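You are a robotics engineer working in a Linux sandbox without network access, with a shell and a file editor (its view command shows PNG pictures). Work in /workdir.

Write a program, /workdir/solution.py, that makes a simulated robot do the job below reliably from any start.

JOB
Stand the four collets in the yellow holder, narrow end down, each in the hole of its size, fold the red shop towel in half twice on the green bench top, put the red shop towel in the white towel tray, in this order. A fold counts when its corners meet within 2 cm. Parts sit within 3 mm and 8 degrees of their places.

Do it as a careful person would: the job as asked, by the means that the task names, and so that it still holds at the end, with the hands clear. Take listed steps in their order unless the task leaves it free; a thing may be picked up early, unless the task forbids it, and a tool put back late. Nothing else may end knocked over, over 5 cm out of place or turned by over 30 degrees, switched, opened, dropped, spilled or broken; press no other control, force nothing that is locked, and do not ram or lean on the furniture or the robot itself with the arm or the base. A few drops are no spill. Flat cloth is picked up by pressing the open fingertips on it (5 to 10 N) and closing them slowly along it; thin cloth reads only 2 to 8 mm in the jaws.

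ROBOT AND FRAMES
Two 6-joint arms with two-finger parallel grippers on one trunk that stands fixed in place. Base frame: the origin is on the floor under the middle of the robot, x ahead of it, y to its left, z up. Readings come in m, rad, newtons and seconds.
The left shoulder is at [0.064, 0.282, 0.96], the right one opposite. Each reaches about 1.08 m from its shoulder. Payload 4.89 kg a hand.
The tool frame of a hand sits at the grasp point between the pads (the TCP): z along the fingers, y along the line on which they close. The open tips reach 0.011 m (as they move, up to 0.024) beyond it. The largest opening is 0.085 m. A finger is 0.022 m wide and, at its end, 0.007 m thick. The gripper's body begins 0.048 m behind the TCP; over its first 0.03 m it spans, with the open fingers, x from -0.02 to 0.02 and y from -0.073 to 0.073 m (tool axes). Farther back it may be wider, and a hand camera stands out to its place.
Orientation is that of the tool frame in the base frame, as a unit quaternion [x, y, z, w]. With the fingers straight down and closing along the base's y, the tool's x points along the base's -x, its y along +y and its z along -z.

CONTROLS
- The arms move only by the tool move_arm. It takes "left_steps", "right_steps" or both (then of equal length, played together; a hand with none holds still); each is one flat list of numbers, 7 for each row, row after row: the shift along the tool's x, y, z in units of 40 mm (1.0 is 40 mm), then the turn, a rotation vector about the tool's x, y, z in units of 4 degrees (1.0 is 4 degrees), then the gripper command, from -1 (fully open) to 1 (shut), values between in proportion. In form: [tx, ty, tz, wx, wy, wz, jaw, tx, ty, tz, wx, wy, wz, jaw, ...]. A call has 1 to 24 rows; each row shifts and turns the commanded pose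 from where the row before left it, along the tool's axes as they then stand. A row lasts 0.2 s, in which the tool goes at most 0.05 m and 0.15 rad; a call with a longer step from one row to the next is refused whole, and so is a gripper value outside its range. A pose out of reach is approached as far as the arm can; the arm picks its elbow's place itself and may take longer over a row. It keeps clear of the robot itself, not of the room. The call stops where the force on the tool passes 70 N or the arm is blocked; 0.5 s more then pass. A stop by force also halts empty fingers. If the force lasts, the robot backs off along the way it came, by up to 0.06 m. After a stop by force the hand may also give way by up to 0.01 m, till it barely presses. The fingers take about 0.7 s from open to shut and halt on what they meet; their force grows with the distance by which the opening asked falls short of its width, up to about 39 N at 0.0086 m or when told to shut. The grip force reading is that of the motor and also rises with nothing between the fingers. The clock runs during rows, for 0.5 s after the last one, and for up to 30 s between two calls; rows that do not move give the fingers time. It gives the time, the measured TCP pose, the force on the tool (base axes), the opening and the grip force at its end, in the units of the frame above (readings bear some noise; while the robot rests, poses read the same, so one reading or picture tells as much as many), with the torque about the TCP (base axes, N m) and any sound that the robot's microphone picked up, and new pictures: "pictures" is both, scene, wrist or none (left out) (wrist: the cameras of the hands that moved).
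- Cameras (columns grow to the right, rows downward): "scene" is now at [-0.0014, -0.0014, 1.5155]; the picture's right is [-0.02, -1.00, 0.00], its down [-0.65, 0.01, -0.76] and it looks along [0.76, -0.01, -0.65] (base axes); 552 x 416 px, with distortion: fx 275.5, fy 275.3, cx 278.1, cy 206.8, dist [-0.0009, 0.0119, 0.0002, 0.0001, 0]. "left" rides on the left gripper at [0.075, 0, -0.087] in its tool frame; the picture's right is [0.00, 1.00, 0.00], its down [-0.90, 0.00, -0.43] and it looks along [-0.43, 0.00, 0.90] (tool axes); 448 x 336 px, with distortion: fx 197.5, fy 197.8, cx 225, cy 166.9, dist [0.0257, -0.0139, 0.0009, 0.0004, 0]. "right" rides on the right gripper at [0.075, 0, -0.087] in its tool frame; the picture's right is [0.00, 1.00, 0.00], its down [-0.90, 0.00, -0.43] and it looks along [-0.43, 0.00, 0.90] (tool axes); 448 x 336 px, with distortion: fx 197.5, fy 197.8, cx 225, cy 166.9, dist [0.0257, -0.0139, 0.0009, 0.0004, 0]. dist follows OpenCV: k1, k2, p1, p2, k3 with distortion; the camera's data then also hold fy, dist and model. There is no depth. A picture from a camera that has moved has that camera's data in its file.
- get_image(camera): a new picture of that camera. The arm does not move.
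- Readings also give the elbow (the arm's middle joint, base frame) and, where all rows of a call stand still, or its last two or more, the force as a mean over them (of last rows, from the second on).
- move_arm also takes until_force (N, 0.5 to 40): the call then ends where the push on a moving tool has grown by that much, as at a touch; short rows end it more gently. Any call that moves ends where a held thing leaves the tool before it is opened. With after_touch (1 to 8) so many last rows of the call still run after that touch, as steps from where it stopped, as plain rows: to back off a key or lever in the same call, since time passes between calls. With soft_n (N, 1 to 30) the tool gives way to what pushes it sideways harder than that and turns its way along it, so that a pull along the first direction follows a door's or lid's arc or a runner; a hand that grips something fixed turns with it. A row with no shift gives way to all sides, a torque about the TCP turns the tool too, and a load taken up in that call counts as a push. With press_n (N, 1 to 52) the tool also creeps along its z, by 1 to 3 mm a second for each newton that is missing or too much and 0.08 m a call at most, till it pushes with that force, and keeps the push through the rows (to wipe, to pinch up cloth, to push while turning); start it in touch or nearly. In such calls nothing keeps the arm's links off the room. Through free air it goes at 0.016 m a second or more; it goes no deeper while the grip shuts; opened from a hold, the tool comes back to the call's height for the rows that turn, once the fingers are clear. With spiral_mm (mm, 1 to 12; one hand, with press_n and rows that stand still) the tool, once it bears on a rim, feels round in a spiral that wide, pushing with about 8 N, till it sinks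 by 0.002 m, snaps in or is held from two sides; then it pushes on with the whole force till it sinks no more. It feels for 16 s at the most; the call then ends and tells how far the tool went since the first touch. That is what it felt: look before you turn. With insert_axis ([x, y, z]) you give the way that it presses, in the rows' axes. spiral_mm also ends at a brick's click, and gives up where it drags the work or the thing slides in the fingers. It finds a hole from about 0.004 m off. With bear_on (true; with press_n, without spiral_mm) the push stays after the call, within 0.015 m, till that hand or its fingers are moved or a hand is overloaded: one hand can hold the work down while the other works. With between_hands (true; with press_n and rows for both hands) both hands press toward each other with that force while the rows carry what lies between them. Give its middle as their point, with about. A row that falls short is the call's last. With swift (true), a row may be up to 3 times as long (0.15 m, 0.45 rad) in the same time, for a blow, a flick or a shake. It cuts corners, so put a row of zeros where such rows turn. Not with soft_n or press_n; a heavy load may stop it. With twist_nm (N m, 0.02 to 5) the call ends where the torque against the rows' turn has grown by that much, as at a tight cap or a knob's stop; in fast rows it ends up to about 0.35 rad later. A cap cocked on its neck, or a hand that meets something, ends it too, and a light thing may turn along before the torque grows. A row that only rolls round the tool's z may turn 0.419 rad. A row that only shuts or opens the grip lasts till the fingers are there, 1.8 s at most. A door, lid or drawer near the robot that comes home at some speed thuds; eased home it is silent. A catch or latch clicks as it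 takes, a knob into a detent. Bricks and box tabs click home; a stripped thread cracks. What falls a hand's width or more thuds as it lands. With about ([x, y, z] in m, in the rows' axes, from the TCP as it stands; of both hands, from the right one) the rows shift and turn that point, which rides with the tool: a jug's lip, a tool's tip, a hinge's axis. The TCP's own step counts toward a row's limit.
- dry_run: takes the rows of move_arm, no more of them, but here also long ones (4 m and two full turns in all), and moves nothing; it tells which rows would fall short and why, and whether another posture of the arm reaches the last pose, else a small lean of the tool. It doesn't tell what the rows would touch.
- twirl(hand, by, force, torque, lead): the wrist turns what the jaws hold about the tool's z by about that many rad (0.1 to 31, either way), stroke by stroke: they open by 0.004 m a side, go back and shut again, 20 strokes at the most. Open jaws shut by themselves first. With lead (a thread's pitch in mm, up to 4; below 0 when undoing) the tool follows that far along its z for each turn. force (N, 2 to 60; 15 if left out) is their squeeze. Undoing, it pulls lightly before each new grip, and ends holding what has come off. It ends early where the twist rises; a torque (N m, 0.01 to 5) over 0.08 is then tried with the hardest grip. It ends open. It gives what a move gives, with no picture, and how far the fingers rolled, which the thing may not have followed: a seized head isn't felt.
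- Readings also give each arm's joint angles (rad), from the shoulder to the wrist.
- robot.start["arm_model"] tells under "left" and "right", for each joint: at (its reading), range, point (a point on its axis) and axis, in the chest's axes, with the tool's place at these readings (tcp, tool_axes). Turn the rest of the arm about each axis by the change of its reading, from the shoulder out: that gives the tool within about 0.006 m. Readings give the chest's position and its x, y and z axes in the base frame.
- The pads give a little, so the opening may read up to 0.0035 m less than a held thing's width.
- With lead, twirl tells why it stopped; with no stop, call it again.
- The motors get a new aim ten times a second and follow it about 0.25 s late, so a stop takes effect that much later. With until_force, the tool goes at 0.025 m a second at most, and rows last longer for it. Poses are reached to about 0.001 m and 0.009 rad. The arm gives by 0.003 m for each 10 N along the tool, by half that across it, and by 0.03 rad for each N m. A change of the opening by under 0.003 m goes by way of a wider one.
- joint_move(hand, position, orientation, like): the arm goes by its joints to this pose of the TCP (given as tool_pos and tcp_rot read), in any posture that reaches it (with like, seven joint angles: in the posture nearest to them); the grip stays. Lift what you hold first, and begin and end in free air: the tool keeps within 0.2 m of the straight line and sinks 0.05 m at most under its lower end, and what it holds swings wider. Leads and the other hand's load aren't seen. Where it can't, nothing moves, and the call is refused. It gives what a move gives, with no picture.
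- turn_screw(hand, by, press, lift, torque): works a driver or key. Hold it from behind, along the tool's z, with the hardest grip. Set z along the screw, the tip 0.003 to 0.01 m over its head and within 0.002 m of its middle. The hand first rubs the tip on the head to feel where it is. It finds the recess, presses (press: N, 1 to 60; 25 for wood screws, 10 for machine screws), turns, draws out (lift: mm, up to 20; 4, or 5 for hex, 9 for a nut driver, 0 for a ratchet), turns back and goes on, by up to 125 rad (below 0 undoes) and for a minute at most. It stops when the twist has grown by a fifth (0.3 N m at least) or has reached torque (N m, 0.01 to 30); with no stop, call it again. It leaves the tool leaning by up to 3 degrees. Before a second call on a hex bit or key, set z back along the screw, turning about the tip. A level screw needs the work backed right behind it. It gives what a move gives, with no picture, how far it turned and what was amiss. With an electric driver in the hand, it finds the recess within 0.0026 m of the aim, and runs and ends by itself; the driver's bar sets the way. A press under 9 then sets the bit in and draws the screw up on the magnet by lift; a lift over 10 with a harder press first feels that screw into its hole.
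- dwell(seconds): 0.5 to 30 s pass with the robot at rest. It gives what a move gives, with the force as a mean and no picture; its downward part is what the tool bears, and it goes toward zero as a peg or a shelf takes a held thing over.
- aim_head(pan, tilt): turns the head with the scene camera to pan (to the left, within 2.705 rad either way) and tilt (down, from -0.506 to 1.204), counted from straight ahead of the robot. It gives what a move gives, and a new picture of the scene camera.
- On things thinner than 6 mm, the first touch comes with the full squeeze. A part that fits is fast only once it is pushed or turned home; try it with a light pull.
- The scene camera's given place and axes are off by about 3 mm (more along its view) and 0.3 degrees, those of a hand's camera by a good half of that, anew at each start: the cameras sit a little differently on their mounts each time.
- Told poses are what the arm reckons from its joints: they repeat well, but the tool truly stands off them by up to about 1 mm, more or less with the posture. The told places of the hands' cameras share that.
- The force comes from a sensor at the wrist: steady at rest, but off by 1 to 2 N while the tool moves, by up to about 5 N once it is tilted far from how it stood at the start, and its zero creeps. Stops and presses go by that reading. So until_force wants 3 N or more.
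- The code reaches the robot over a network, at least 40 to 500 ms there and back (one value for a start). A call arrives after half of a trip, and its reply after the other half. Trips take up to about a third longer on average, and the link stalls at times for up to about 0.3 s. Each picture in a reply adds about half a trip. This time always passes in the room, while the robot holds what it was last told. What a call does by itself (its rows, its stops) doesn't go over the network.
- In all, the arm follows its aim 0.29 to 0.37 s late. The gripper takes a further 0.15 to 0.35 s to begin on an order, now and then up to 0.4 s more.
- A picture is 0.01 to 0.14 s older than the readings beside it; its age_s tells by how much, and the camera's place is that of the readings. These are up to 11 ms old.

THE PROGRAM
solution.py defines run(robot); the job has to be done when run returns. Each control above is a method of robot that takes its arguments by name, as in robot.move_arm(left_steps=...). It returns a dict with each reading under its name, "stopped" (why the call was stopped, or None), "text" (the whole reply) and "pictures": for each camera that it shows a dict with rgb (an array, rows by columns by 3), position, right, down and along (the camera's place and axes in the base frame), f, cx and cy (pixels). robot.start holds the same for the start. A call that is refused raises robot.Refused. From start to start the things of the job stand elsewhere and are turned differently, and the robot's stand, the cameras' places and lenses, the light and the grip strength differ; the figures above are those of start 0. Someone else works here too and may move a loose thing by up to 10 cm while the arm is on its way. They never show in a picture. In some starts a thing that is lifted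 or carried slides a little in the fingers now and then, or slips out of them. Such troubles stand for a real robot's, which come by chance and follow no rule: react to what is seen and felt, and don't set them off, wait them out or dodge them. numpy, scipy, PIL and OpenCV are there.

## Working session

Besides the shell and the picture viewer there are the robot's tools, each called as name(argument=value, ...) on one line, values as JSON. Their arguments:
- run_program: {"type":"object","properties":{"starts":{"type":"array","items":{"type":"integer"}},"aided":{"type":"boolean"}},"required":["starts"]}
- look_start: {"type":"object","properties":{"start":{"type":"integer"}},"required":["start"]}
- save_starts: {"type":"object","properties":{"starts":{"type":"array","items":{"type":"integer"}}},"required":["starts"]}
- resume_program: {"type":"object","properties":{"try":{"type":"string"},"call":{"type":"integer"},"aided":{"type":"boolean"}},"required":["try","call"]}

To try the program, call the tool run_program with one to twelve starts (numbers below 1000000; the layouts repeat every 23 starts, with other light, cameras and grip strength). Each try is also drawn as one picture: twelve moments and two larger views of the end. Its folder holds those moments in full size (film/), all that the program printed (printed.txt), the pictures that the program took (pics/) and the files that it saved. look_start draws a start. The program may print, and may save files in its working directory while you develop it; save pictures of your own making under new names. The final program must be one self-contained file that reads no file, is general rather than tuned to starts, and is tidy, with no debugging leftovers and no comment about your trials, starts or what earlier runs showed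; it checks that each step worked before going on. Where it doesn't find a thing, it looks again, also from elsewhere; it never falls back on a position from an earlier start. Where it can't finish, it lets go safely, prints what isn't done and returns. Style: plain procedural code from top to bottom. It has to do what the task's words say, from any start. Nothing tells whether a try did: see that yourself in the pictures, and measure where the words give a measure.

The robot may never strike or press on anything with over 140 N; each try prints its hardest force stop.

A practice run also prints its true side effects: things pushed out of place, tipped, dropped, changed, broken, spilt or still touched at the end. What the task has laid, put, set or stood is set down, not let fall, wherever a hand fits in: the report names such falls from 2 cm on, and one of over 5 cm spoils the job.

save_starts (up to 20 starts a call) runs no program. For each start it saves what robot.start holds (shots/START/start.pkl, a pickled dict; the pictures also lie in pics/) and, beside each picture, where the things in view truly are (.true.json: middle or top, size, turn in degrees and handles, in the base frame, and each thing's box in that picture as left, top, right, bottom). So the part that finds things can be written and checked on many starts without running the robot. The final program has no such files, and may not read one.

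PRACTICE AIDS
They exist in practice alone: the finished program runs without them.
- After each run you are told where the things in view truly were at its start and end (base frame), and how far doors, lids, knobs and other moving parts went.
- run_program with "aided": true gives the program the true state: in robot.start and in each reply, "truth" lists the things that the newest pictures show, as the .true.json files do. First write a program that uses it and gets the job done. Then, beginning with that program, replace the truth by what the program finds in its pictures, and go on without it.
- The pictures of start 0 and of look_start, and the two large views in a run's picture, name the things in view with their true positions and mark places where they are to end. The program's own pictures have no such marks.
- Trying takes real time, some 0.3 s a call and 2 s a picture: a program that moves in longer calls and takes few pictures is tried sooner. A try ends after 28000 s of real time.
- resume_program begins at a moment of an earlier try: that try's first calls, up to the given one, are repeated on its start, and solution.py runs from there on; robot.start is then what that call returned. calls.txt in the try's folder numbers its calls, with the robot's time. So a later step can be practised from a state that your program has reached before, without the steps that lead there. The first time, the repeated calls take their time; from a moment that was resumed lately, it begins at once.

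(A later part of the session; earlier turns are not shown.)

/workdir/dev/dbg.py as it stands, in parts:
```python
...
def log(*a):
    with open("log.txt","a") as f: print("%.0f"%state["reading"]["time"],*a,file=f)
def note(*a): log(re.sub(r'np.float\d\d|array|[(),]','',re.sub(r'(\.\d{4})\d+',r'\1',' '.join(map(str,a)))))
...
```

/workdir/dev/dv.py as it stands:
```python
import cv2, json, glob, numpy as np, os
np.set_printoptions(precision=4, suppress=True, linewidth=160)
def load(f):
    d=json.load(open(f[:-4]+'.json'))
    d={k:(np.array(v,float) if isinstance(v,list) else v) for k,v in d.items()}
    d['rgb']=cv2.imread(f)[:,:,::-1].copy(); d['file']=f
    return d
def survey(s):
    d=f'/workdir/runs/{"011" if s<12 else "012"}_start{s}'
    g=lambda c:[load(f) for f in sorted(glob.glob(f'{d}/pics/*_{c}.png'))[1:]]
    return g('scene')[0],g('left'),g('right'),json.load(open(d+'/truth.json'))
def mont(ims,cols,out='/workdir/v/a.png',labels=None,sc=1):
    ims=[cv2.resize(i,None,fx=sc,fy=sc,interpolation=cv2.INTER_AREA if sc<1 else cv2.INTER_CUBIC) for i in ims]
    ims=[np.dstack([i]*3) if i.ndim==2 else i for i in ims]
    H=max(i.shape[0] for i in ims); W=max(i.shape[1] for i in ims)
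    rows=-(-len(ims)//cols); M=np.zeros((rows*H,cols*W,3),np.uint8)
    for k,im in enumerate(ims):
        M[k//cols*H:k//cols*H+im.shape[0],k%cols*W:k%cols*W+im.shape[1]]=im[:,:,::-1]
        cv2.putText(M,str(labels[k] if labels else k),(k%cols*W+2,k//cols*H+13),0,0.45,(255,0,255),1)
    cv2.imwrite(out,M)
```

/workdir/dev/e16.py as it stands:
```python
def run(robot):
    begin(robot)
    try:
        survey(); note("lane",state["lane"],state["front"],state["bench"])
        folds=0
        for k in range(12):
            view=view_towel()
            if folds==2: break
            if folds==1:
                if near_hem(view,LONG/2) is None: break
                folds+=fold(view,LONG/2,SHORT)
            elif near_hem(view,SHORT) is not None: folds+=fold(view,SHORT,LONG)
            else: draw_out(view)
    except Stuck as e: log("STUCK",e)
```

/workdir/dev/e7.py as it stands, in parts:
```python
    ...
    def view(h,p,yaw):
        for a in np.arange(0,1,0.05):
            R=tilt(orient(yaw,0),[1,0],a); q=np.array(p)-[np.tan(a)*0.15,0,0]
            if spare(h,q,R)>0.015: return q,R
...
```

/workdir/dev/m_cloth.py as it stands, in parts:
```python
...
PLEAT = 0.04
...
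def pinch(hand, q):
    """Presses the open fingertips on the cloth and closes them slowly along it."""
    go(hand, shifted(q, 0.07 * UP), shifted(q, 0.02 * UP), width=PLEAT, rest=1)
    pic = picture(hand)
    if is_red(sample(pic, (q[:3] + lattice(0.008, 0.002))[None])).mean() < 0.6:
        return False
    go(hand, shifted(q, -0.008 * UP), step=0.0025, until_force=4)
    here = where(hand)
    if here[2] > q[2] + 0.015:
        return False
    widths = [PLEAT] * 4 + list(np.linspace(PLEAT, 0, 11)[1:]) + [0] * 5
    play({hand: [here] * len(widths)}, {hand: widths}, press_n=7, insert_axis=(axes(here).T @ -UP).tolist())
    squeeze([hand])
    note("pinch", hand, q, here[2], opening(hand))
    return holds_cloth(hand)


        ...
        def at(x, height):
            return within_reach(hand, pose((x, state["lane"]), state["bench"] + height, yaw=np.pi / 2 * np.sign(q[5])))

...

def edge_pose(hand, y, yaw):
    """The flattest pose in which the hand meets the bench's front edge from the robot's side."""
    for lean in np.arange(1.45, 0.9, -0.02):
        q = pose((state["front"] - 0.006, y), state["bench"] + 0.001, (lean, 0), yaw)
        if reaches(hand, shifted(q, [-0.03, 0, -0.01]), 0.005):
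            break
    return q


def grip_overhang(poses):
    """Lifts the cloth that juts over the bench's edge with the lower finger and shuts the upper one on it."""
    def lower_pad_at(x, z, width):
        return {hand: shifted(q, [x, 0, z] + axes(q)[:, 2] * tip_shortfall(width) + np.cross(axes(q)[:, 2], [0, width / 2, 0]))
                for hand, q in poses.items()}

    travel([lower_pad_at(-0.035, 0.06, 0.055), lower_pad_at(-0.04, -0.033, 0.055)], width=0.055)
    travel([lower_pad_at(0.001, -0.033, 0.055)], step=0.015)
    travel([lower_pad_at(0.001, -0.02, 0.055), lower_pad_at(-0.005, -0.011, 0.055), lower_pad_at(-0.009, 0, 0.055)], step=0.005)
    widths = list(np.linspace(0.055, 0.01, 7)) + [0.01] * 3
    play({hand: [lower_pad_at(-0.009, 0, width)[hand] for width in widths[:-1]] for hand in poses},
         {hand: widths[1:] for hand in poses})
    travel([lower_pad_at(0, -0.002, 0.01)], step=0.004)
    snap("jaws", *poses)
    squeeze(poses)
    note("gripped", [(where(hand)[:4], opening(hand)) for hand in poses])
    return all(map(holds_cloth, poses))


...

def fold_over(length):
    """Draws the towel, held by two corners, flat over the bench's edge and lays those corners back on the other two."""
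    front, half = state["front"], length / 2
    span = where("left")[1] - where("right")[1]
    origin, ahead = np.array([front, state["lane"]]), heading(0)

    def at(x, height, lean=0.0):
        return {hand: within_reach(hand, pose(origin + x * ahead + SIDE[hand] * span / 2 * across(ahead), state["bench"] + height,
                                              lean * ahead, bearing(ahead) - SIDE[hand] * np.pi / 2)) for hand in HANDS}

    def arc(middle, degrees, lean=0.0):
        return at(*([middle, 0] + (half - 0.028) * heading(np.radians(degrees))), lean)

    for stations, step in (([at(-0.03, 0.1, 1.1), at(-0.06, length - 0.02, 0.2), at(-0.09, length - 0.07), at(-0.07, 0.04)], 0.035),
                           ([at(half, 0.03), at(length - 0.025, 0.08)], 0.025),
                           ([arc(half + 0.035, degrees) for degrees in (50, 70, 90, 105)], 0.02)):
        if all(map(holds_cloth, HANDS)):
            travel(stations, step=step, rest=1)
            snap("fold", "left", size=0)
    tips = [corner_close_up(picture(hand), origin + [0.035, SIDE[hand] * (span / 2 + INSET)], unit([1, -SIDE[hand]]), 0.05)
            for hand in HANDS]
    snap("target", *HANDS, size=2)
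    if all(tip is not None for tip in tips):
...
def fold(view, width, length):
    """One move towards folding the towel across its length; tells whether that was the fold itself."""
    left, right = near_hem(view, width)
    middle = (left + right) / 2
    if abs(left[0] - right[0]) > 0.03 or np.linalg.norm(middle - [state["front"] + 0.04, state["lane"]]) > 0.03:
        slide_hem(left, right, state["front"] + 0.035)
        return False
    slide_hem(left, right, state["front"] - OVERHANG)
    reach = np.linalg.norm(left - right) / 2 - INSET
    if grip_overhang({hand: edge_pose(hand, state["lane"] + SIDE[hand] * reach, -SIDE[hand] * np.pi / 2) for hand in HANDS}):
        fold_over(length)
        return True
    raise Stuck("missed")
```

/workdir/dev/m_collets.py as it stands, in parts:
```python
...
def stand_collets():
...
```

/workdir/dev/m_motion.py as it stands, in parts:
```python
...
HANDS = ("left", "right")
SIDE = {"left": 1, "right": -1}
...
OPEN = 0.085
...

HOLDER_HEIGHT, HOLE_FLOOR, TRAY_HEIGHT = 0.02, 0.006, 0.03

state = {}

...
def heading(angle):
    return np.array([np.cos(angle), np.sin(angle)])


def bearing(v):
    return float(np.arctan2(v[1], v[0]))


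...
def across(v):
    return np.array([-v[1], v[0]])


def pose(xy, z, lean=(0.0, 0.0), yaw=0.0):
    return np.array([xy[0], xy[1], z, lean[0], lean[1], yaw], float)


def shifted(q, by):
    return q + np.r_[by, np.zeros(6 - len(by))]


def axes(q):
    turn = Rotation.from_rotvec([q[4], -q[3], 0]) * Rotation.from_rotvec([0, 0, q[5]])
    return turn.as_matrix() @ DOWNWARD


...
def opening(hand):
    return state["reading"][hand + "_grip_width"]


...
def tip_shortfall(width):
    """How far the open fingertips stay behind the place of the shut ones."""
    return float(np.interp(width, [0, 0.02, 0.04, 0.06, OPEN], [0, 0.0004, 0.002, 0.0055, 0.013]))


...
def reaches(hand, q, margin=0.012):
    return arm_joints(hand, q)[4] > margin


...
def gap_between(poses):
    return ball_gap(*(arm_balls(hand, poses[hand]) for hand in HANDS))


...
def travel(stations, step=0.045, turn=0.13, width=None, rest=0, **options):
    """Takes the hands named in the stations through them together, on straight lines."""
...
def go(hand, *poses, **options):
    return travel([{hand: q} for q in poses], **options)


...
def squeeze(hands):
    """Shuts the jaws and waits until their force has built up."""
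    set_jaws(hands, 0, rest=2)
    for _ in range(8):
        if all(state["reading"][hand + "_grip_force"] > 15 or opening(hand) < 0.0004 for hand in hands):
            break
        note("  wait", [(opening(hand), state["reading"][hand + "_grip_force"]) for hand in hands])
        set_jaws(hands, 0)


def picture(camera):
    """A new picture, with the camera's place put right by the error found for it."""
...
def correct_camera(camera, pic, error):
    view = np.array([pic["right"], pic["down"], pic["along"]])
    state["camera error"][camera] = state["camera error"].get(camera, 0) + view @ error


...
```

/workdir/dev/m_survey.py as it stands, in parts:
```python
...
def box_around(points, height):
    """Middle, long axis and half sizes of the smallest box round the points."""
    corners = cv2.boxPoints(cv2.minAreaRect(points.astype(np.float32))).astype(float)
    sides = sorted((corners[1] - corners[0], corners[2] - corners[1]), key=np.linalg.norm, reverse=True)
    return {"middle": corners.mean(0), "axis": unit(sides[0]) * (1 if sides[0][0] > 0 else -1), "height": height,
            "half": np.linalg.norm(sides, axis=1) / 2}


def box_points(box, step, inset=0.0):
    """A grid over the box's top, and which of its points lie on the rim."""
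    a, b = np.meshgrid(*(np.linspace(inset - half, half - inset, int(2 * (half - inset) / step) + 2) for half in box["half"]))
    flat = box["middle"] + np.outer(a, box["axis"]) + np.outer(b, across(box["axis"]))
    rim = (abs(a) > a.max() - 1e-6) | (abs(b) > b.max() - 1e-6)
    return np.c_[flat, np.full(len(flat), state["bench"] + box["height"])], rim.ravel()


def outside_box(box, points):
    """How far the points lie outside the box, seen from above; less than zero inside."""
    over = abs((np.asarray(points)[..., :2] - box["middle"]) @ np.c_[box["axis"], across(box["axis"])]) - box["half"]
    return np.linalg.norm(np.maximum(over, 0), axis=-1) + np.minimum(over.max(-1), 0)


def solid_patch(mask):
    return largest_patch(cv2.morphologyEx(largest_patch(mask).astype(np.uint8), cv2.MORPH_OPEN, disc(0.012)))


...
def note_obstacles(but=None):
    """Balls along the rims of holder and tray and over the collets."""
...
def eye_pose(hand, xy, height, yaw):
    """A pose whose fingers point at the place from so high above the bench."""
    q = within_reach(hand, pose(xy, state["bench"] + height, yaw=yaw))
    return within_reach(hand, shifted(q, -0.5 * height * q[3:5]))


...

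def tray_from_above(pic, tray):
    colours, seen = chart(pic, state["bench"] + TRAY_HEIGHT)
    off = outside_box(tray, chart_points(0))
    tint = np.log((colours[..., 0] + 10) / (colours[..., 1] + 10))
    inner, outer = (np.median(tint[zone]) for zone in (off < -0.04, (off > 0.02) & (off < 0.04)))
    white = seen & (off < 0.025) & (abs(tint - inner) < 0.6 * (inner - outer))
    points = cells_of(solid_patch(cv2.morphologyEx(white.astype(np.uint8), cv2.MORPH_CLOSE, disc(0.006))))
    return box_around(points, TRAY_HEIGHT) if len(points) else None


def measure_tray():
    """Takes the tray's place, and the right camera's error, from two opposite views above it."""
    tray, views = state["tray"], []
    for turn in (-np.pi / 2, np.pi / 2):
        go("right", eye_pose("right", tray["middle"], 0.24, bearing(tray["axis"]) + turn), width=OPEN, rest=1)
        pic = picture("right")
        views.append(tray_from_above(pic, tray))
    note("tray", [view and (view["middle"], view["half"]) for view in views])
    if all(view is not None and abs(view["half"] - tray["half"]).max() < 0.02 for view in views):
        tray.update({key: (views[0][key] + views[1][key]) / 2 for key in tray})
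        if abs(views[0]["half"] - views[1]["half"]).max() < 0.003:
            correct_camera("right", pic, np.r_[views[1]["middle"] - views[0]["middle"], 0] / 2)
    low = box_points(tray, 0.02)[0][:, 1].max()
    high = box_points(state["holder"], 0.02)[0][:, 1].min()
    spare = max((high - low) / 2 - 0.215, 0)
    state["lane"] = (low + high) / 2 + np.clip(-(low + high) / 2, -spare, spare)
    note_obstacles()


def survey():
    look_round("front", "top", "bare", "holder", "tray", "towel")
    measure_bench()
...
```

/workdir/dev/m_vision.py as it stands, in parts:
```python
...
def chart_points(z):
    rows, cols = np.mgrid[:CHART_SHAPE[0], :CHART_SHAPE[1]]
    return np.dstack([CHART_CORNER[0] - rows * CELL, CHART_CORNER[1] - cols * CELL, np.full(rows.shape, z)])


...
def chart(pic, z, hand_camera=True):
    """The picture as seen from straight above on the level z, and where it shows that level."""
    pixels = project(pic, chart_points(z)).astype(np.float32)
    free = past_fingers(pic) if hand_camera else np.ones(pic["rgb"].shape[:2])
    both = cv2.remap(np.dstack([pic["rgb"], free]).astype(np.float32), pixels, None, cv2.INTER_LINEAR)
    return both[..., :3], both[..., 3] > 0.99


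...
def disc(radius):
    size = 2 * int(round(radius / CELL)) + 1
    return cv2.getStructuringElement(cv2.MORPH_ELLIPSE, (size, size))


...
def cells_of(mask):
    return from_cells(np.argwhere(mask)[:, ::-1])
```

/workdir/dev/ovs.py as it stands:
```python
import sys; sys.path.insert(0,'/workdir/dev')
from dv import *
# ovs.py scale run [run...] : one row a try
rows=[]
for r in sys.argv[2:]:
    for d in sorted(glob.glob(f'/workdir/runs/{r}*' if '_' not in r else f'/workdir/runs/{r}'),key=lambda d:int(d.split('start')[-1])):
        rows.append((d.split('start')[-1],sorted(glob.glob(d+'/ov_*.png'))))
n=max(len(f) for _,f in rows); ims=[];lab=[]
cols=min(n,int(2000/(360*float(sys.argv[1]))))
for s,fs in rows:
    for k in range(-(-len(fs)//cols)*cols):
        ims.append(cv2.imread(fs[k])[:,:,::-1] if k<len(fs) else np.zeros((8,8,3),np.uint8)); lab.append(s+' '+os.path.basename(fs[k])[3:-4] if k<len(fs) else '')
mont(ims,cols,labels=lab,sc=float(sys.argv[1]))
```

```bash
cd /workdir; python3 - <<'E'
s=open('dev/m_cloth.py').read()
a=s.index('def edge_pose'); b=s.index('    travel([lower_pad_at(-0.035')
s=s[:a]+'''def edge_pose(hand, y, splay):
    """The flattest pose in which the hand meets the bench's front edge, with its wrist swung outward by the splay."""
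    for lean in np.arange(1.45, 0.9, -0.02):
        q = pose((state["front"] - 0.006, y), state["bench"] + 0.001, lean * heading(-SIDE[hand] * splay),
                 -SIDE[hand] * (np.pi / 2 + splay))
        if reaches(hand, shifted(q, [-0.03, 0, -0.01]), 0.005):
            break
    return q


def grip_overhang(poses):
    """Lifts the cloth that juts over the bench's edge with the lower finger and shuts the upper one on it."""
    def lower_pad_at(x, z, width):
        return {hand: shifted(q, [x, 0, z] + axes(q) @ [0, np.sign(axes(q)[2, 1]) * width / 2, tip_shortfall(width)])
                for hand, q in poses.items()}

'''+s[b:]
s=s.replace('def fold_over(length):','def fold_over(length, splay):')
s=s.replace('''lean * ahead, bearing(ahead) - SIDE[hand] * np.pi / 2)) for hand in HANDS}''','''lean * ahead - SIDE[hand] * splay * across(ahead),
                                              bearing(ahead) - SIDE[hand] * (np.pi / 2 + splay * lean / 2))) for hand in HANDS}''')
s=s.replace('''    if grip_overhang({hand: edge_pose(hand, state["lane"] + SIDE[hand] * reach, -SIDE[hand] * np.pi / 2) for hand in HANDS}):
        fold_over(length)''','''    for splay in np.arange(0, 0.4, 0.04):
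        poses = {hand: edge_pose(hand, state["lane"] + SIDE[hand] * reach, splay) for hand in HANDS}
        if gap_between(poses) > 0.06:
            break
    if grip_overhang(poses):
        fold_over(length, splay)''')
s=s.replace('at(length - 0.025, 0.08)','at(length - 0.012, 0.08)')
s=s.replace('list(np.linspace(PLEAT, 0, 11)[1:]) + [0] * 5','list(np.linspace(PLEAT, 0.008, 9)[1:]) + [0.008] * 3 + [0] * 4')
s=s.replace('note("pinch", hand, q, here[2], opening(hand))','note("pinch", hand, q, here[2], opening(hand), state["reading"][hand + "_grip_force"])')
open('dev/m_cloth.py','w').write(s)
s=open('dev/m_survey.py').read()
a=s.index('def tray_from_above'); b=s.index('    low = box_points(tray')
s=s[:a]+'''def tray_from_above(pic, tray):
    """The tray's box by its far and its long sides, or None; its near side may show against the floor."""
    colours, seen = chart(pic, state["bench"] + TRAY_HEIGHT)
    seen &= chart_points(0)[..., 0] > state["front"] + 0.025
    off = outside_box(tray, chart_points(0))
    zones = seen & (off < -0.04), seen & (off > 0.02) & (off < 0.04)
    if not all(zone.any() for zone in zones):
        return None
    tint = np.log((colours[..., 0] + 10) / (colours[..., 1] + 10))
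    inner, outer = (np.median(tint[zone]) for zone in zones)
    white = seen & (off < 0.025) & (abs(tint - inner) < 0.6 * (inner - outer))
    points = cells_of(solid_patch(cv2.morphologyEx(white.astype(np.uint8), cv2.MORPH_CLOSE, disc(0.006))))
    box = box_around(points, TRAY_HEIGHT) if len(points) else None
    if box is None or (abs(box["half"] - TRAY_HALF) > [0.015, 0.005]).any():
        return None
    return {**box, "middle": box["middle"] + box["axis"] * (box["half"] - TRAY_HALF)[0], "half": TRAY_HALF}


def measure_tray():
    """Takes the tray's place, and the right camera's error, from two opposite views above it."""
    tray, views = state["tray"], []
    for turn in (-np.pi / 2, np.pi / 2):
        go("right", eye_pose("right", tray["middle"], 0.24, bearing(tray["axis"]) + turn), width=OPEN, rest=1)
        pic = picture("right")
        views.append(tray_from_above(pic, tray))
    note("tray", [view and view["middle"] for view in views])
    if all(view is not None for view in views):
        tray.update({key: (views[0][key] + views[1][key]) / 2 for key in tray})
        if np.linalg.norm(views[1]["middle"] - views[0]["middle"]) < 0.012:
            correct_camera("right", pic, np.r_[views[1]["middle"] - views[0]["middle"], 0] / 2)
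'''+s[b:]
open('dev/m_survey.py','w').write(s)
s=open('dev/m_motion.py').read()
s=s.replace('''0.02, 0.006, 0.03
''','''0.02, 0.006, 0.03
TRAY_HALF = np.array([0.146, 0.119])
''')
s=s.replace('''        note("  wait", [(opening(hand), state["reading"][hand + "_grip_force"]) for hand in hands])
''','').replace("    for _ in range(8):\n        if all(state","    for _ in range(3):\n        if all(state")
open('dev/m_motion.py','w').write(s)
s=open('dev/e16.py').read()
s=s.replace('''        folds=0''','''        stand_collets(); note_obstacles()
        folds=0''')
open('dev/e17.py','w').write(s)
E
cat dev/m_collets.py; cat dev/e13.py; sh mk.sh e17.py
```

```text
# ---------------------------------------------------------------- step 1: the collets
# A collet's place is its middle and its axis, which points to the wide end. A hold on it is the
# slant of the fingers against that axis, the point on the axis that they cross, and how far past it they reach.

def upright(kind, top):
    return top - COLLETS[kind]["length"] / 2 * UP, UP


def seat_top(kind):
    return np.r_[state["holes"][kind][:2], state["bench"] + HOLE_FLOOR + COLLETS[kind]["length"]]


def is_seated(pic, kind):
    top = bore_near(pic, kind, seat_top(kind), 0.005)
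    return top is not None and np.linalg.norm(top - seat_top(kind)) < 0.003


def standing_top(pics, kind, spot):
    """The top of such a collet standing near the spot, at the height on which the pictures agree, or None."""
    level = state["bench"] + COLLETS[kind]["length"]
    bores = [bore_near(pic, kind, np.r_[spot[:2], level], 0.025) for pic in pics]
    if any(bore is None for bore in bores):
        return None
    tops = min((np.array([np.r_[on_plane(pic, project(pic, bore), z)[0], z] for pic, bore in zip(pics, bores)])
                for z in level + np.arange(0, 0.03, 0.002)), key=lambda tops: tops.std(0).sum())
    return tops.mean(0) if tops.std(0).sum() < 0.003 else None


def inspect_spot(kinds, spot):
    """Looks at the spot from three sides and notes which of the collets is there and how it lies."""
    pics = []
    for yaw in (-2.1, 0, 2.1):
        go("left", eye_pose("left", spot, 0.1, yaw), width=OPEN, rest=1)
        pics.append(picture("left"))
    for kind in kinds:
        top = standing_top(pics, kind, spot)
        if top is not None:
            state["collets"][kind] = upright(kind, top)
            return
    fits = {kind: fit_collet(pics, kind, spot - 0.005 * UP) for kind in kinds}
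    kind = max(kinds, key=lambda kind: fits[kind][0] * COLLETS[kind]["width"] * COLLETS[kind]["length"])
    note(" fit", kind, float(fits[kind][0]), fits)
    if fits[kind][0] > 0.18:
        state["collets"][kind] = fits[kind][1:]


def search_collets(kinds):
    """Sweeps the left hand's camera over the bench round the holder until the collets named are seen."""
    known = state["collets"]
    for offset in itertools.product((0.03, 0.18, -0.1), (0.14, -0.02, 0.28, -0.16, -0.3)):
        q = eye_pose("left", state["holder"]["middle"] + offset, 0.2, -np.pi / 2)
        if not reaches("left", q):
            continue
        go("left", q, width=OPEN, rest=1)
        pic = picture("left")
        for _, kind, top in standing_collets(pic):
            if kind in kinds and kind not in known and outside_box(state["holder"], top) > -0.003:
                known[kind] = upright(kind, top)
        for spot in steel_spots(pic)[:3]:
            strayed = [kind for kind in COLLETS if kind in state["met"] and kind not in known]
            if strayed:
                inspect_spot(strayed, spot)
        state["met"] |= set(known)
        if all(kind in known for kind in kinds):
            return True
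    state["met"] |= set(kinds)
    return False


def droop(axis, yaw):
    """The lean that fingers have at this yaw when they point along a collet towards its narrow end."""
    return bearing([axis[2], -axis[:2] @ heading(yaw)])


def holding(place, yaw, hold):
    (middle, axis), (slant, point, past) = place, hold
    q = pose(middle, middle[2], wrap(slant + droop(axis, yaw)) * heading(yaw), yaw)
    return shifted(q, point * axis + past * axes(q)[:, 2])


def grip_cost(q, width):
    lean = np.linalg.norm(q[3:5])
    if lean > 1.3 or not reaches("left", shifted(q, 0.07 * UP)) or not reaches("left", q) or headroom("left", q) < 0.003:
        return np.inf
    return 200 * max(0.012 - finger_room(q, width, state["obstacles"]), 0) + lean + lean ** 2 + 0.1 * abs(q[5])


def ways_to_pick(kind):
    """Cost, yaw and hold of each way to take the collet as it lies, the best first."""
    (middle, axis), length = state["collets"][kind], COLLETS[kind]["length"]
    point = 0.25 * length * (axis[2] > -0.8)
    yaws = YAWS if abs(axis[2]) > 0.95 else [np.clip(bearing(way * axis), -2.75, 2.75) for way in (1, -1)]
    ways = []
    for yaw, lean in itertools.product(yaws, np.arange(-11, 9) * 0.1):
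        if axis[2] > 0.95:
            room = 0.75 * length + HOLE_FLOOR - HOLDER_HEIGHT - 0.0025
        else:
            room = middle[2] + point * axis[2] - state["bench"] - 0.001
        past = min((room - 0.011 * abs(np.sin(lean))) / np.cos(lean), 0.013)
        hold = (lean - droop(axis, yaw), point, past)
        cost = grip_cost(holding((middle, axis), yaw, hold), COLLETS[kind]["width"] + 0.016)
        if past > 0.002 and cost < np.inf:
            ways.append((cost, yaw, hold))
    return sorted(ways)


def best_way_to_set(kind, place, hold):
    poses = [holding(place, yaw, hold) for yaw in YAWS]
    return min(((grip_cost(q, COLLETS[kind]["width"] + 0.008), q) for q in poses), key=lambda way: way[0])


def holds_collet(kind):
    return 0.7 < opening("left") / COLLETS[kind]["width"] < 1.12


def release_collet(kind):
    set_jaws(["left"], COLLETS[kind]["width"] + 0.008, rest=2)
    q = where("left")
    back = shifted(q, -0.025 * axes(q)[:, 2] + 0.005 * UP)
    go("left", back, step=0.015)
    go("left", pose(back, max(back[2] + 0.04, state["bench"] + 0.09), back[3:5], back[5]), width=OPEN, rest=1)


def pick_collet(kind, yaw, hold):
    """Grips the collet, a standing one after two close looks; tells whether it is held."""
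    (middle, axis), collet = state["collets"][kind], COLLETS[kind]
    stands = abs(axis[2]) > 0.95
    q = holding((middle, axis), yaw, hold)
    go("left", shifted(q, 0.075 * UP), width=OPEN, rest=1)
    if stands:
        top = bore_near(picture("left"), kind, middle + collet["length"] / 2 * UP, 0.012)
        if top is None:
            return False
        q = holding((upright(kind, top)[0], axis), yaw, hold)
    go("left", shifted(q, 0.032 * UP), step=0.015, width=collet["width"] + 0.016, rest=1)
    if not stands or bore_near(picture("left"), kind, top, 0.003) is not None:
        go("left", q, step=0.005, until_force=5)
        if where("left")[2] - q[2] < hold[2] + 0.002:
            set_jaws(["left"], collet["width"] + 0.002)
            squeeze(["left"])
            note(" grip", opening("left"), state["reading"]["left_grip_force"], force("left"))
            if holds_collet(kind):
                return True
    release_collet(kind)
    return False


def carry_collet(kind, q, above):
    """Takes the held collet low and round the others to so far above the pose; tells whether it is still held."""
    here = where("left")
    lift = HOLDER_HEIGHT + 0.008
    others = np.array([[*middle[:2], 0.55 * COLLETS[other]["length"]] for other, (middle, _) in state["collets"].items()
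                       if other != kind] + [[*hole[:2], 0] for other, hole in state["holes"].items() if other != kind])
    routes = []
    for via in (here[:2] + q[:2]) / 2 + lattice(0.2, 0.02)[:, :2]:
        path = np.vstack([np.linspace(here[:2], via, 30), np.linspace(via, q[:2], 30)])
        gaps = np.linalg.norm(path[:, None] - others[:, :2], axis=2) - others[:, 2] - COLLETS[kind]["width"] / 2
        tight = (gaps.min(0) < np.minimum(0.012, gaps[[0, -1]].min(0) - 0.001)).any() or via[0] < state["front"] + 0.04
        routes.append((np.linalg.norm(np.diff(path, axis=0), axis=1).sum() + tight, tight, tuple(via)))
    _, tight, via = min(routes)
    if tight or np.linalg.norm(q[3:5]) > 0.7:
        lift += 0.032
    level = max(here[2] + lift, q[2] + above)
    middle = pose(via, level, ((here + q) / 2)[3:5], (here[5] + q[5]) / 2)
    go("left", shifted(here, (level - here[2]) * UP), within_reach("left", middle), shifted(q, (level - q[2]) * UP),
       shifted(q, above * UP), step=0.02, rest=1)
    return holds_collet(kind) and np.linalg.norm(where("left")[:2] - q[:2]) < 0.003


def seat_collet(kind):
    """Takes the upright collet and lowers it into its hole; gives its new place where that is known."""
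    ways = ways_to_pick(kind)
    if not ways:
        raise Stuck(f"cannot reach the {kind} collet")
    _, yaw, hold = ways[0]
    note("pick", kind, state["collets"][kind][0], ways[0])
    if not pick_collet(kind, yaw, hold):
        return None
    if opening("left") < 0.91 * COLLETS[kind]["width"]:
        release_collet(kind)
        return state["collets"][kind][0], -UP
    seat = upright(kind, seat_top(kind))
    _, q = best_way_to_set(kind, seat, hold)
    arrived = carry_collet(kind, q, HOLDER_HEIGHT - HOLE_FLOOR + 0.008)
    if arrived:
        go("left", shifted(q, -0.006 * UP), step=0.003, until_force=5)
        note(" down", where("left") - q, force("left"), opening("left"))
        if where("left")[2] > q[2] + 0.008 and holds_collet(kind):
            go("left", where("left"), rest=2, press_n=8, spiral_mm=6, insert_axis=(axes(q).T @ -UP).tolist())
            note(" spiral", where("left") - q, force("left"))
    release_collet(kind)
    return seat if arrived and is_seated(picture("left"), kind) else None


def right_collet(kind):
    """Stands a fallen collet up on a bare part of the bench; one that is upside down is first laid on its side."""
    spots = cells_of(cv2.erode(state["bare"].astype(np.uint8), disc(0.07)))[::40]
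    room = np.linalg.norm(spots[:, None] - state["obstacles"][:, :2], axis=2).min(1)
    spot = spots[np.argmin(np.linalg.norm(spots - state["holder"]["middle"] - [0, 0.2], axis=1) - 3 * np.minimum(room, 0.12))]
    skin, _ = collet_skin(kind)
    plans = []
    for (cost, yaw, hold), tilt, turn in itertools.product(ways_to_pick(kind)[:200], (0, 1.45, -1.45, 2.1, -2.1), YAWS[::2]):
        rot = Rotation.from_euler("yz", [tilt, turn]).as_matrix()
        place = (np.r_[spot, state["bench"] - (skin @ rot[2]).min()], rot[:, 2])
        q = holding(place, turn, hold)
        plans.append((cost + grip_cost(q, COLLETS[kind]["width"] + 0.008) + 4 * min(abs(tilt), 1.5), yaw, hold, tuple(q)))
    cost, yaw, hold, q = min(plans, default=[np.inf] * 4)
    note("right", kind, state["collets"][kind], cost, yaw, hold, np.array(q))
    if cost == np.inf:
        raise Stuck(f"cannot get hold of the fallen {kind} collet")
    if pick_collet(kind, yaw, hold):
        if carry_collet(kind, np.array(q), 0.02):
            go("left", shifted(np.array(q), -0.008 * UP), step=0.003, until_force=4)
        release_collet(kind)


def stand_collets():
    known = state["collets"]
    measure_holes()
    search_collets(COLLETS)
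    waiting = list(COLLETS)
    for _ in range(24):
        kind = waiting[0]
        if kind not in known and not search_collets([kind]):
            raise Stuck(f"cannot find the {kind} collet")
        note_obstacles(but=kind)
        place = seat_collet(kind) if known[kind][1][2] > 0.95 else right_collet(kind)
        del known[kind]
        if place is not None:
            known[kind] = place
            if place[1][2] > 0:
                waiting.remove(kind)
        if not waiting:
            go("left", eye_pose("left", state["holder"]["middle"], 0.12, -np.pi / 2), rest=1)
            pic = picture("left")
            waiting = [kind for kind in COLLETS if not is_seated(pic, kind)]
            for kind in waiting:
                del known[kind]
        if not waiting:
            return
    raise Stuck("the collets do not stay in their holes")
def run(robot):
    np.set_printoptions(precision=4)
    begin(robot); state["collets"]={}
    try:
        survey(); log({k:state[k] for k in ("bench","front")})
        stand_collets()
    except Stuck as e: log("STUCK",e)
```

run_program(starts=[17,9,20,11,0,4], aided=true)

```text
start 17: the program ran to its end; ended at 420 s after 197 calls; force stops 0; side effects: none; picture: runs/033_start17/film.png
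truly, at the start (base frame, m): large collet middle [0.753, 0.214, 0.763], turned 171.0 degrees; medium collet middle [0.768, 0.426, 0.76], turned 85.0 degrees; small collet middle [0.858, 0.199, 0.757], turned 27.0 degrees; tiny collet middle [0.953, 0.193, 0.756], turned -96.0 degrees; red shop towel middle [0.836, -0.11, 0.758], its own corners [[0.812, -0.151, 0.741], [0.906, -0.213, 0.776], [0.931, -0.112, 0.741], [0.747, 0.008, 0.741]], 30% lying open; green bench top top [0.97, -0.15, 0.74], turned -90.0 degrees; white towel tray top [0.771, -0.506, 0.744], turned -90.0 degrees
truly, at the end (base frame, m): large collet middle [0.876, 0.15, 0.769], turned 98.0 degrees; medium collet middle [0.819, 0.15, 0.766], turned 40.0 degrees; small collet middle [0.767, 0.15, 0.763], turned 117.0 degrees; tiny collet middle [0.722, 0.15, 0.762], turned -96.0 degrees; red shop towel middle [0.716, -0.113, 0.745], its own corners [[0.669, -0.223, 0.741], [0.662, -0.224, 0.747], [0.662, -0.223, 0.745], [0.66, -0.21, 0.742]], 27% lying open; green bench top top [0.97, -0.15, 0.74], turned -90.0 degrees; white towel tray top [0.771, -0.506, 0.744], turned -90.0 degrees; white towel tray middle [0.771, -0.506, 0.755], turned -90.0 degrees

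start 9: the program ran to its end; ended at 406 s after 220 calls; force stops 0; side effects: none; picture: runs/033_start9/film.png
truly, at the start (base frame, m): large collet middle [0.827, 0.424, 0.763], turned 132.0 degrees; medium collet middle [0.733, 0.582, 0.76], turned -113.0 degrees; small collet middle [0.661, 0.385, 0.757], turned 69.0 degrees; tiny collet middle [0.981, 0.372, 0.756], turned 125.0 degrees; red shop towel middle [0.878, 0.044, 0.757], its own corners [[0.86, -0.007, 0.741], [0.94, -0.068, 0.753], [0.976, 0.08, 0.741], [0.827, 0.178, 0.741]], 33% lying open; green bench top top [0.97, 0.05, 0.74], turned -90.0 degrees; white towel tray top [0.851, -0.362, 0.744], turned -84.0 degrees
truly, at the end (base frame, m): large collet middle [0.875, 0.35, 0.769], turned -166.0 degrees; medium collet middle [0.819, 0.35, 0.766], turned -158.0 degrees; small collet middle [0.768, 0.35, 0.763], turned 8.0 degrees; tiny collet middle [0.723, 0.349, 0.762], turned 124.0 degrees; red shop towel middle [0.722, 0.006, 0.744], its own corners [[0.653, 0.101, 0.744], [0.658, 0.103, 0.743], [0.658, 0.107, 0.741], [0.656, 0.106, 0.744]], 26% lying open; green bench top top [0.97, 0.05, 0.74], turned -90.0 degrees; white towel tray top [0.851, -0.362, 0.744], turned -84.0 degrees; white towel tray middle [0.851, -0.362, 0.755], turned -84.0 degrees

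start 20: the program ran to its end; ended at 820 s after 340 calls; force stops 0; side effects: none; picture: runs/033_start20/film.png
truly, at the start (base frame, m): large collet middle [0.794, 0.436, 0.763], turned 134.0 degrees; medium collet middle [0.756, 0.316, 0.76], turned 79.0 degrees; small collet middle [0.894, 0.323, 0.757], turned -140.0 degrees; tiny collet middle [0.693, 0.493, 0.756], turned -129.0 degrees; red shop towel middle [0.88, 0.026, 0.756], its own corners [[0.865, -0.017, 0.741], [0.968, -0.067, 0.776], [0.996, 0.022, 0.741], [0.806, 0.141, 0.741]], 31% lying open; green bench top top [0.97, -0.05, 0.74], turned -90.0 degrees; white towel tray top [0.909, -0.337, 0.744], turned -113.0 degrees
truly, at the end (base frame, m): large collet middle [0.875, 0.25, 0.769], turned 134.0 degrees; medium collet middle [0.82, 0.25, 0.766], turned -132.0 degrees; small collet middle [0.768, 0.249, 0.763], turned 119.0 degrees; tiny collet middle [0.723, 0.251, 0.762], turned 170.0 degrees; red shop towel middle [0.796, 0.017, 0.743], its own corners [[0.633, 0.016, 0.763], [0.857, -0.144, 0.752], [0.865, -0.145, 0.741], [0.623, 0.022, 0.751]], 50% lying open; green bench top top [0.97, -0.05, 0.74], turned -90.0 degrees; white towel tray top [0.909, -0.337, 0.744], turned -113.0 degrees; white towel tray middle [0.909, -0.337, 0.755], turned -113.0 degrees

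start 11: the program ran to its end; ended at 418 s after 217 calls; force stops 0; side effects: none; picture: runs/033_start11/film.png
truly, at the start (base frame, m): large collet middle [0.909, 0.33, 0.763], turned 59.0 degrees; medium collet middle [0.836, 0.376, 0.76], turned 121.0 degrees; small collet middle [0.801, 0.317, 0.757], turned 170.0 degrees; tiny collet middle [0.668, 0.4, 0.756], turned -8.0 degrees; red shop towel middle [0.848, -0.044, 0.757], its own corners [[0.829, -0.102, 0.741], [0.929, -0.153, 0.776], [0.929, -0.051, 0.741], [0.777, 0.004, 0.744]], 29% lying open; green bench top top [0.97, -0.05, 0.74], turned -90.0 degrees; white towel tray top [0.918, -0.455, 0.744], turned -66.0 degrees
truly, at the end (base frame, m): large collet middle [0.876, 0.25, 0.769], turned 29.0 degrees; medium collet middle [0.819, 0.251, 0.766], turned 166.0 degrees; small collet middle [0.769, 0.251, 0.763], turned -70.0 degrees; tiny collet middle [0.722, 0.251, 0.762], turned -42.0 degrees; red shop towel middle [0.72, -0.008, 0.744], its own corners [[0.657, -0.11, 0.741], [0.648, -0.108, 0.747], [0.649, -0.104, 0.744], [0.657, -0.105, 0.743]], 26% lying open; green bench top top [0.97, -0.05, 0.74], turned -90.0 degrees; white towel tray top [0.918, -0.455, 0.744], turned -66.0 degrees

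start 0: the program ran to its end; ended at 330 s after 176 calls; force stops 0; side effects: none; picture: runs/033_start0/film.png
truly, at the start (base frame, m): large collet middle [0.672, 0.079, 0.763], turned 126.0 degrees; medium collet middle [0.766, 0.313, 0.76], turned 34.0 degrees; small collet middle [0.831, 0.218, 0.757], turned -157.0 degrees; tiny collet middle [0.978, 0.296, 0.756], turned 134.0 degrees; red shop towel middle [0.849, -0.184, 0.755], its own corners [[0.825, -0.226, 0.741], [0.932, -0.284, 0.773], [0.964, -0.197, 0.741], [0.773, -0.032, 0.741]], 32% lying open; green bench top top [0.97, -0.15, 0.74], turned -90.0 degrees
truly, at the end (base frame, m): large collet middle [0.875, 0.15, 0.769], turned 167.0 degrees; medium collet middle [0.819, 0.15, 0.766], turned 119.0 degrees; small collet middle [0.769, 0.15, 0.763], turned -157.0 degrees; tiny collet middle [0.722, 0.151, 0.762], turned 59.0 degrees; red shop towel middle [0.798, -0.092, 0.742], its own corners [[0.85, -0.261, 0.741], [0.62, -0.079, 0.741], [0.625, -0.07, 0.741], [0.851, -0.256, 0.741]], 51% lying open; green bench top top [0.97, -0.15, 0.74], turned -90.0 degrees; white towel tray top [0.87, -0.479, 0.744], turned -59.0 degrees; white towel tray middle [0.87, -0.479, 0.755], turned -59.0 degrees

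start 4: the program ran to its end; ended at 344 s after 195 calls; force stops 0; side effects: none; picture: runs/033_start4/film.png
truly, at the start (base frame, m): large collet middle [0.953, 0.338, 0.763], turned 123.0 degrees; medium collet middle [0.664, 0.223, 0.76], turned 87.0 degrees; small collet middle [0.686, 0.345, 0.757], turned -26.0 degrees; tiny collet middle [0.783, 0.457, 0.756], turned -26.0 degrees; red shop towel middle [0.886, 0.016, 0.758], its own corners [[0.871, -0.033, 0.741], [1.0, -0.047, 0.776], [0.964, 0.003, 0.741], [0.779, 0.109, 0.741]], 29% lying open; green bench top top [0.97, -0.05, 0.74], turned -90.0 degrees; white towel tray top [0.869, -0.45, 0.744], turned -85.0 degrees
truly, at the end (base frame, m): large collet middle [0.875, 0.25, 0.769], turned 124.0 degrees; medium collet middle [0.819, 0.251, 0.766], turned 13.0 degrees; small collet middle [0.768, 0.251, 0.763], turned -71.0 degrees; tiny collet middle [0.721, 0.251, 0.762], turned -85.0 degrees; red shop towel middle [0.713, -0.022, 0.744], its own corners [[0.644, -0.121, 0.742], [0.651, -0.125, 0.75], [0.639, -0.116, 0.752], [0.64, -0.12, 0.75]], 27% lying open; green bench top top [0.97, -0.05, 0.74], turned -90.0 degrees; white towel tray top [0.869, -0.45, 0.744], turned -85.0 degrees
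```

```bash
cd /workdir; grep -H "pinch\|!!" runs/033*/log.txt | sed 's/runs.033_start//;s/.log.txt//;s/\b0\././g' | cut -c1-130; python3 dev/ovs.py 0.45 033
```

```text
0:105   !! stopped in row 8 left hand: the held thing left the tool; the commanded p [.104] [[ .788  .25   .785 -.003  .005  .409]
0:149   !! stopped in row 13 left hand: the held thing left the tool; the commanded  [.073] [[.83  .092 .793 .002 .002 .166]] gap 
0:207 pinch right [ .794 -.06   .739  .     .     .65 ] .7402 .0024 21.3
11:173 pinch right [ .898 -.139  .738  .     .     1.027] .7430 .002 42.8
11:221 pinch left [ .731 -.052  .738  .    -.    -1.102] .7399 .0023 31.9
11:408   !! None [.008 .006] [[ .679  .083  .754  .016 -.252 -1.555] [ .68  -.094  .752  .003  .241  1.596]] gap .137
11:414   !! None [.008 .006] [[ .655  .083  .747  .008 -.244 -1.552] [ .658 -.095  .746 -.004  .242  1.591]] gap .137
17:194 pinch right [ .774 -.014  .738  .     .     .936] .7404 .0024 27.1
17:407   !! None [.008 .004] [[ .661 -.035  .754  .012 -.045 -1.426] [ .684 -.207  .75  -.001  .038  1.707]] gap .087
17:413   !! None [.008 .004] [[ .637 -.036  .746  .006 -.039 -1.426] [ .662 -.21   .746 -.007  .038  1.707]] gap .087
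20:93   !! stopped in row 8 left hand: the held thing left the tool; the commanded p [.109] [[ .863  .305  .784  .003  .003 -.572]
20:315 pinch right [.965 .037 .745 .313 .541 1.046] .7482 .0 9.0
20:340 pinch right [ .941 -.052  .743  .184  .327  1.058] .7462 .0019 21.6
20:395 pinch right [.75  .122 .739 .    .    .529] .7408 .0072 2.5
20:444 pinch left [ .69  -.026  .739  .    -.    -1.142] .7404 .0015 13.5
20:461   !! stopped in row 22 left hand: the held thing left the tool; the commanded  [.011] [[ 1.039  .02   .772  .714 -.201 -1.5
20:488 pinch right [ .698 -.083  .739  .     .     .044] .7404 .0023 15.8
20:543 pinch left [.926 .128 .74  .122 .027 .221] .7434 .008 3.8
20:594 pinch right [.787 .08  .739 .    .    1.38 ] .7398 .0023 19.0
20:640 pinch left [ .968  .173  .741  .235 -.086 -.353] .7431 .0023 15.6
20:685 pinch right [.765 .118 .739 .    .    .443] .7399 .0023 15.9
4:154 pinch left [ .808  .094  .738 -.    -.    -2.05 ] .7396 .0024 27.2
4:335   !! None [.008 .005] [[ .676  .071  .754  .024 -.246 -1.518] [ .685 -.103  .751 -.009  .244  1.624]] gap .134
4:340   !! None [.008 .004] [[ .653  .071  .746  .015 -.241 -1.518] [ .662 -.104  .747 -.019  .242  1.622]] gap .135
9:170 pinch left [.826 .154 .739 .    .    .527] .7412 .0024 28.4
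9:215 pinch right [.707 .059 .739 .    .    1.137] .7402 .0024 29.4
9:398   !! None [.005 .007] [[ .684  .093  .751 -.    -.237 -1.608] [ .68  -.084  .753  .011  .251  1.541]] gap .137
9:402   !! None [.005 .008] [[ .661  .094  .746 -.009 -.237 -1.608] [ .655 -.083  .746  .001  .241  1.539]] gap .137
```

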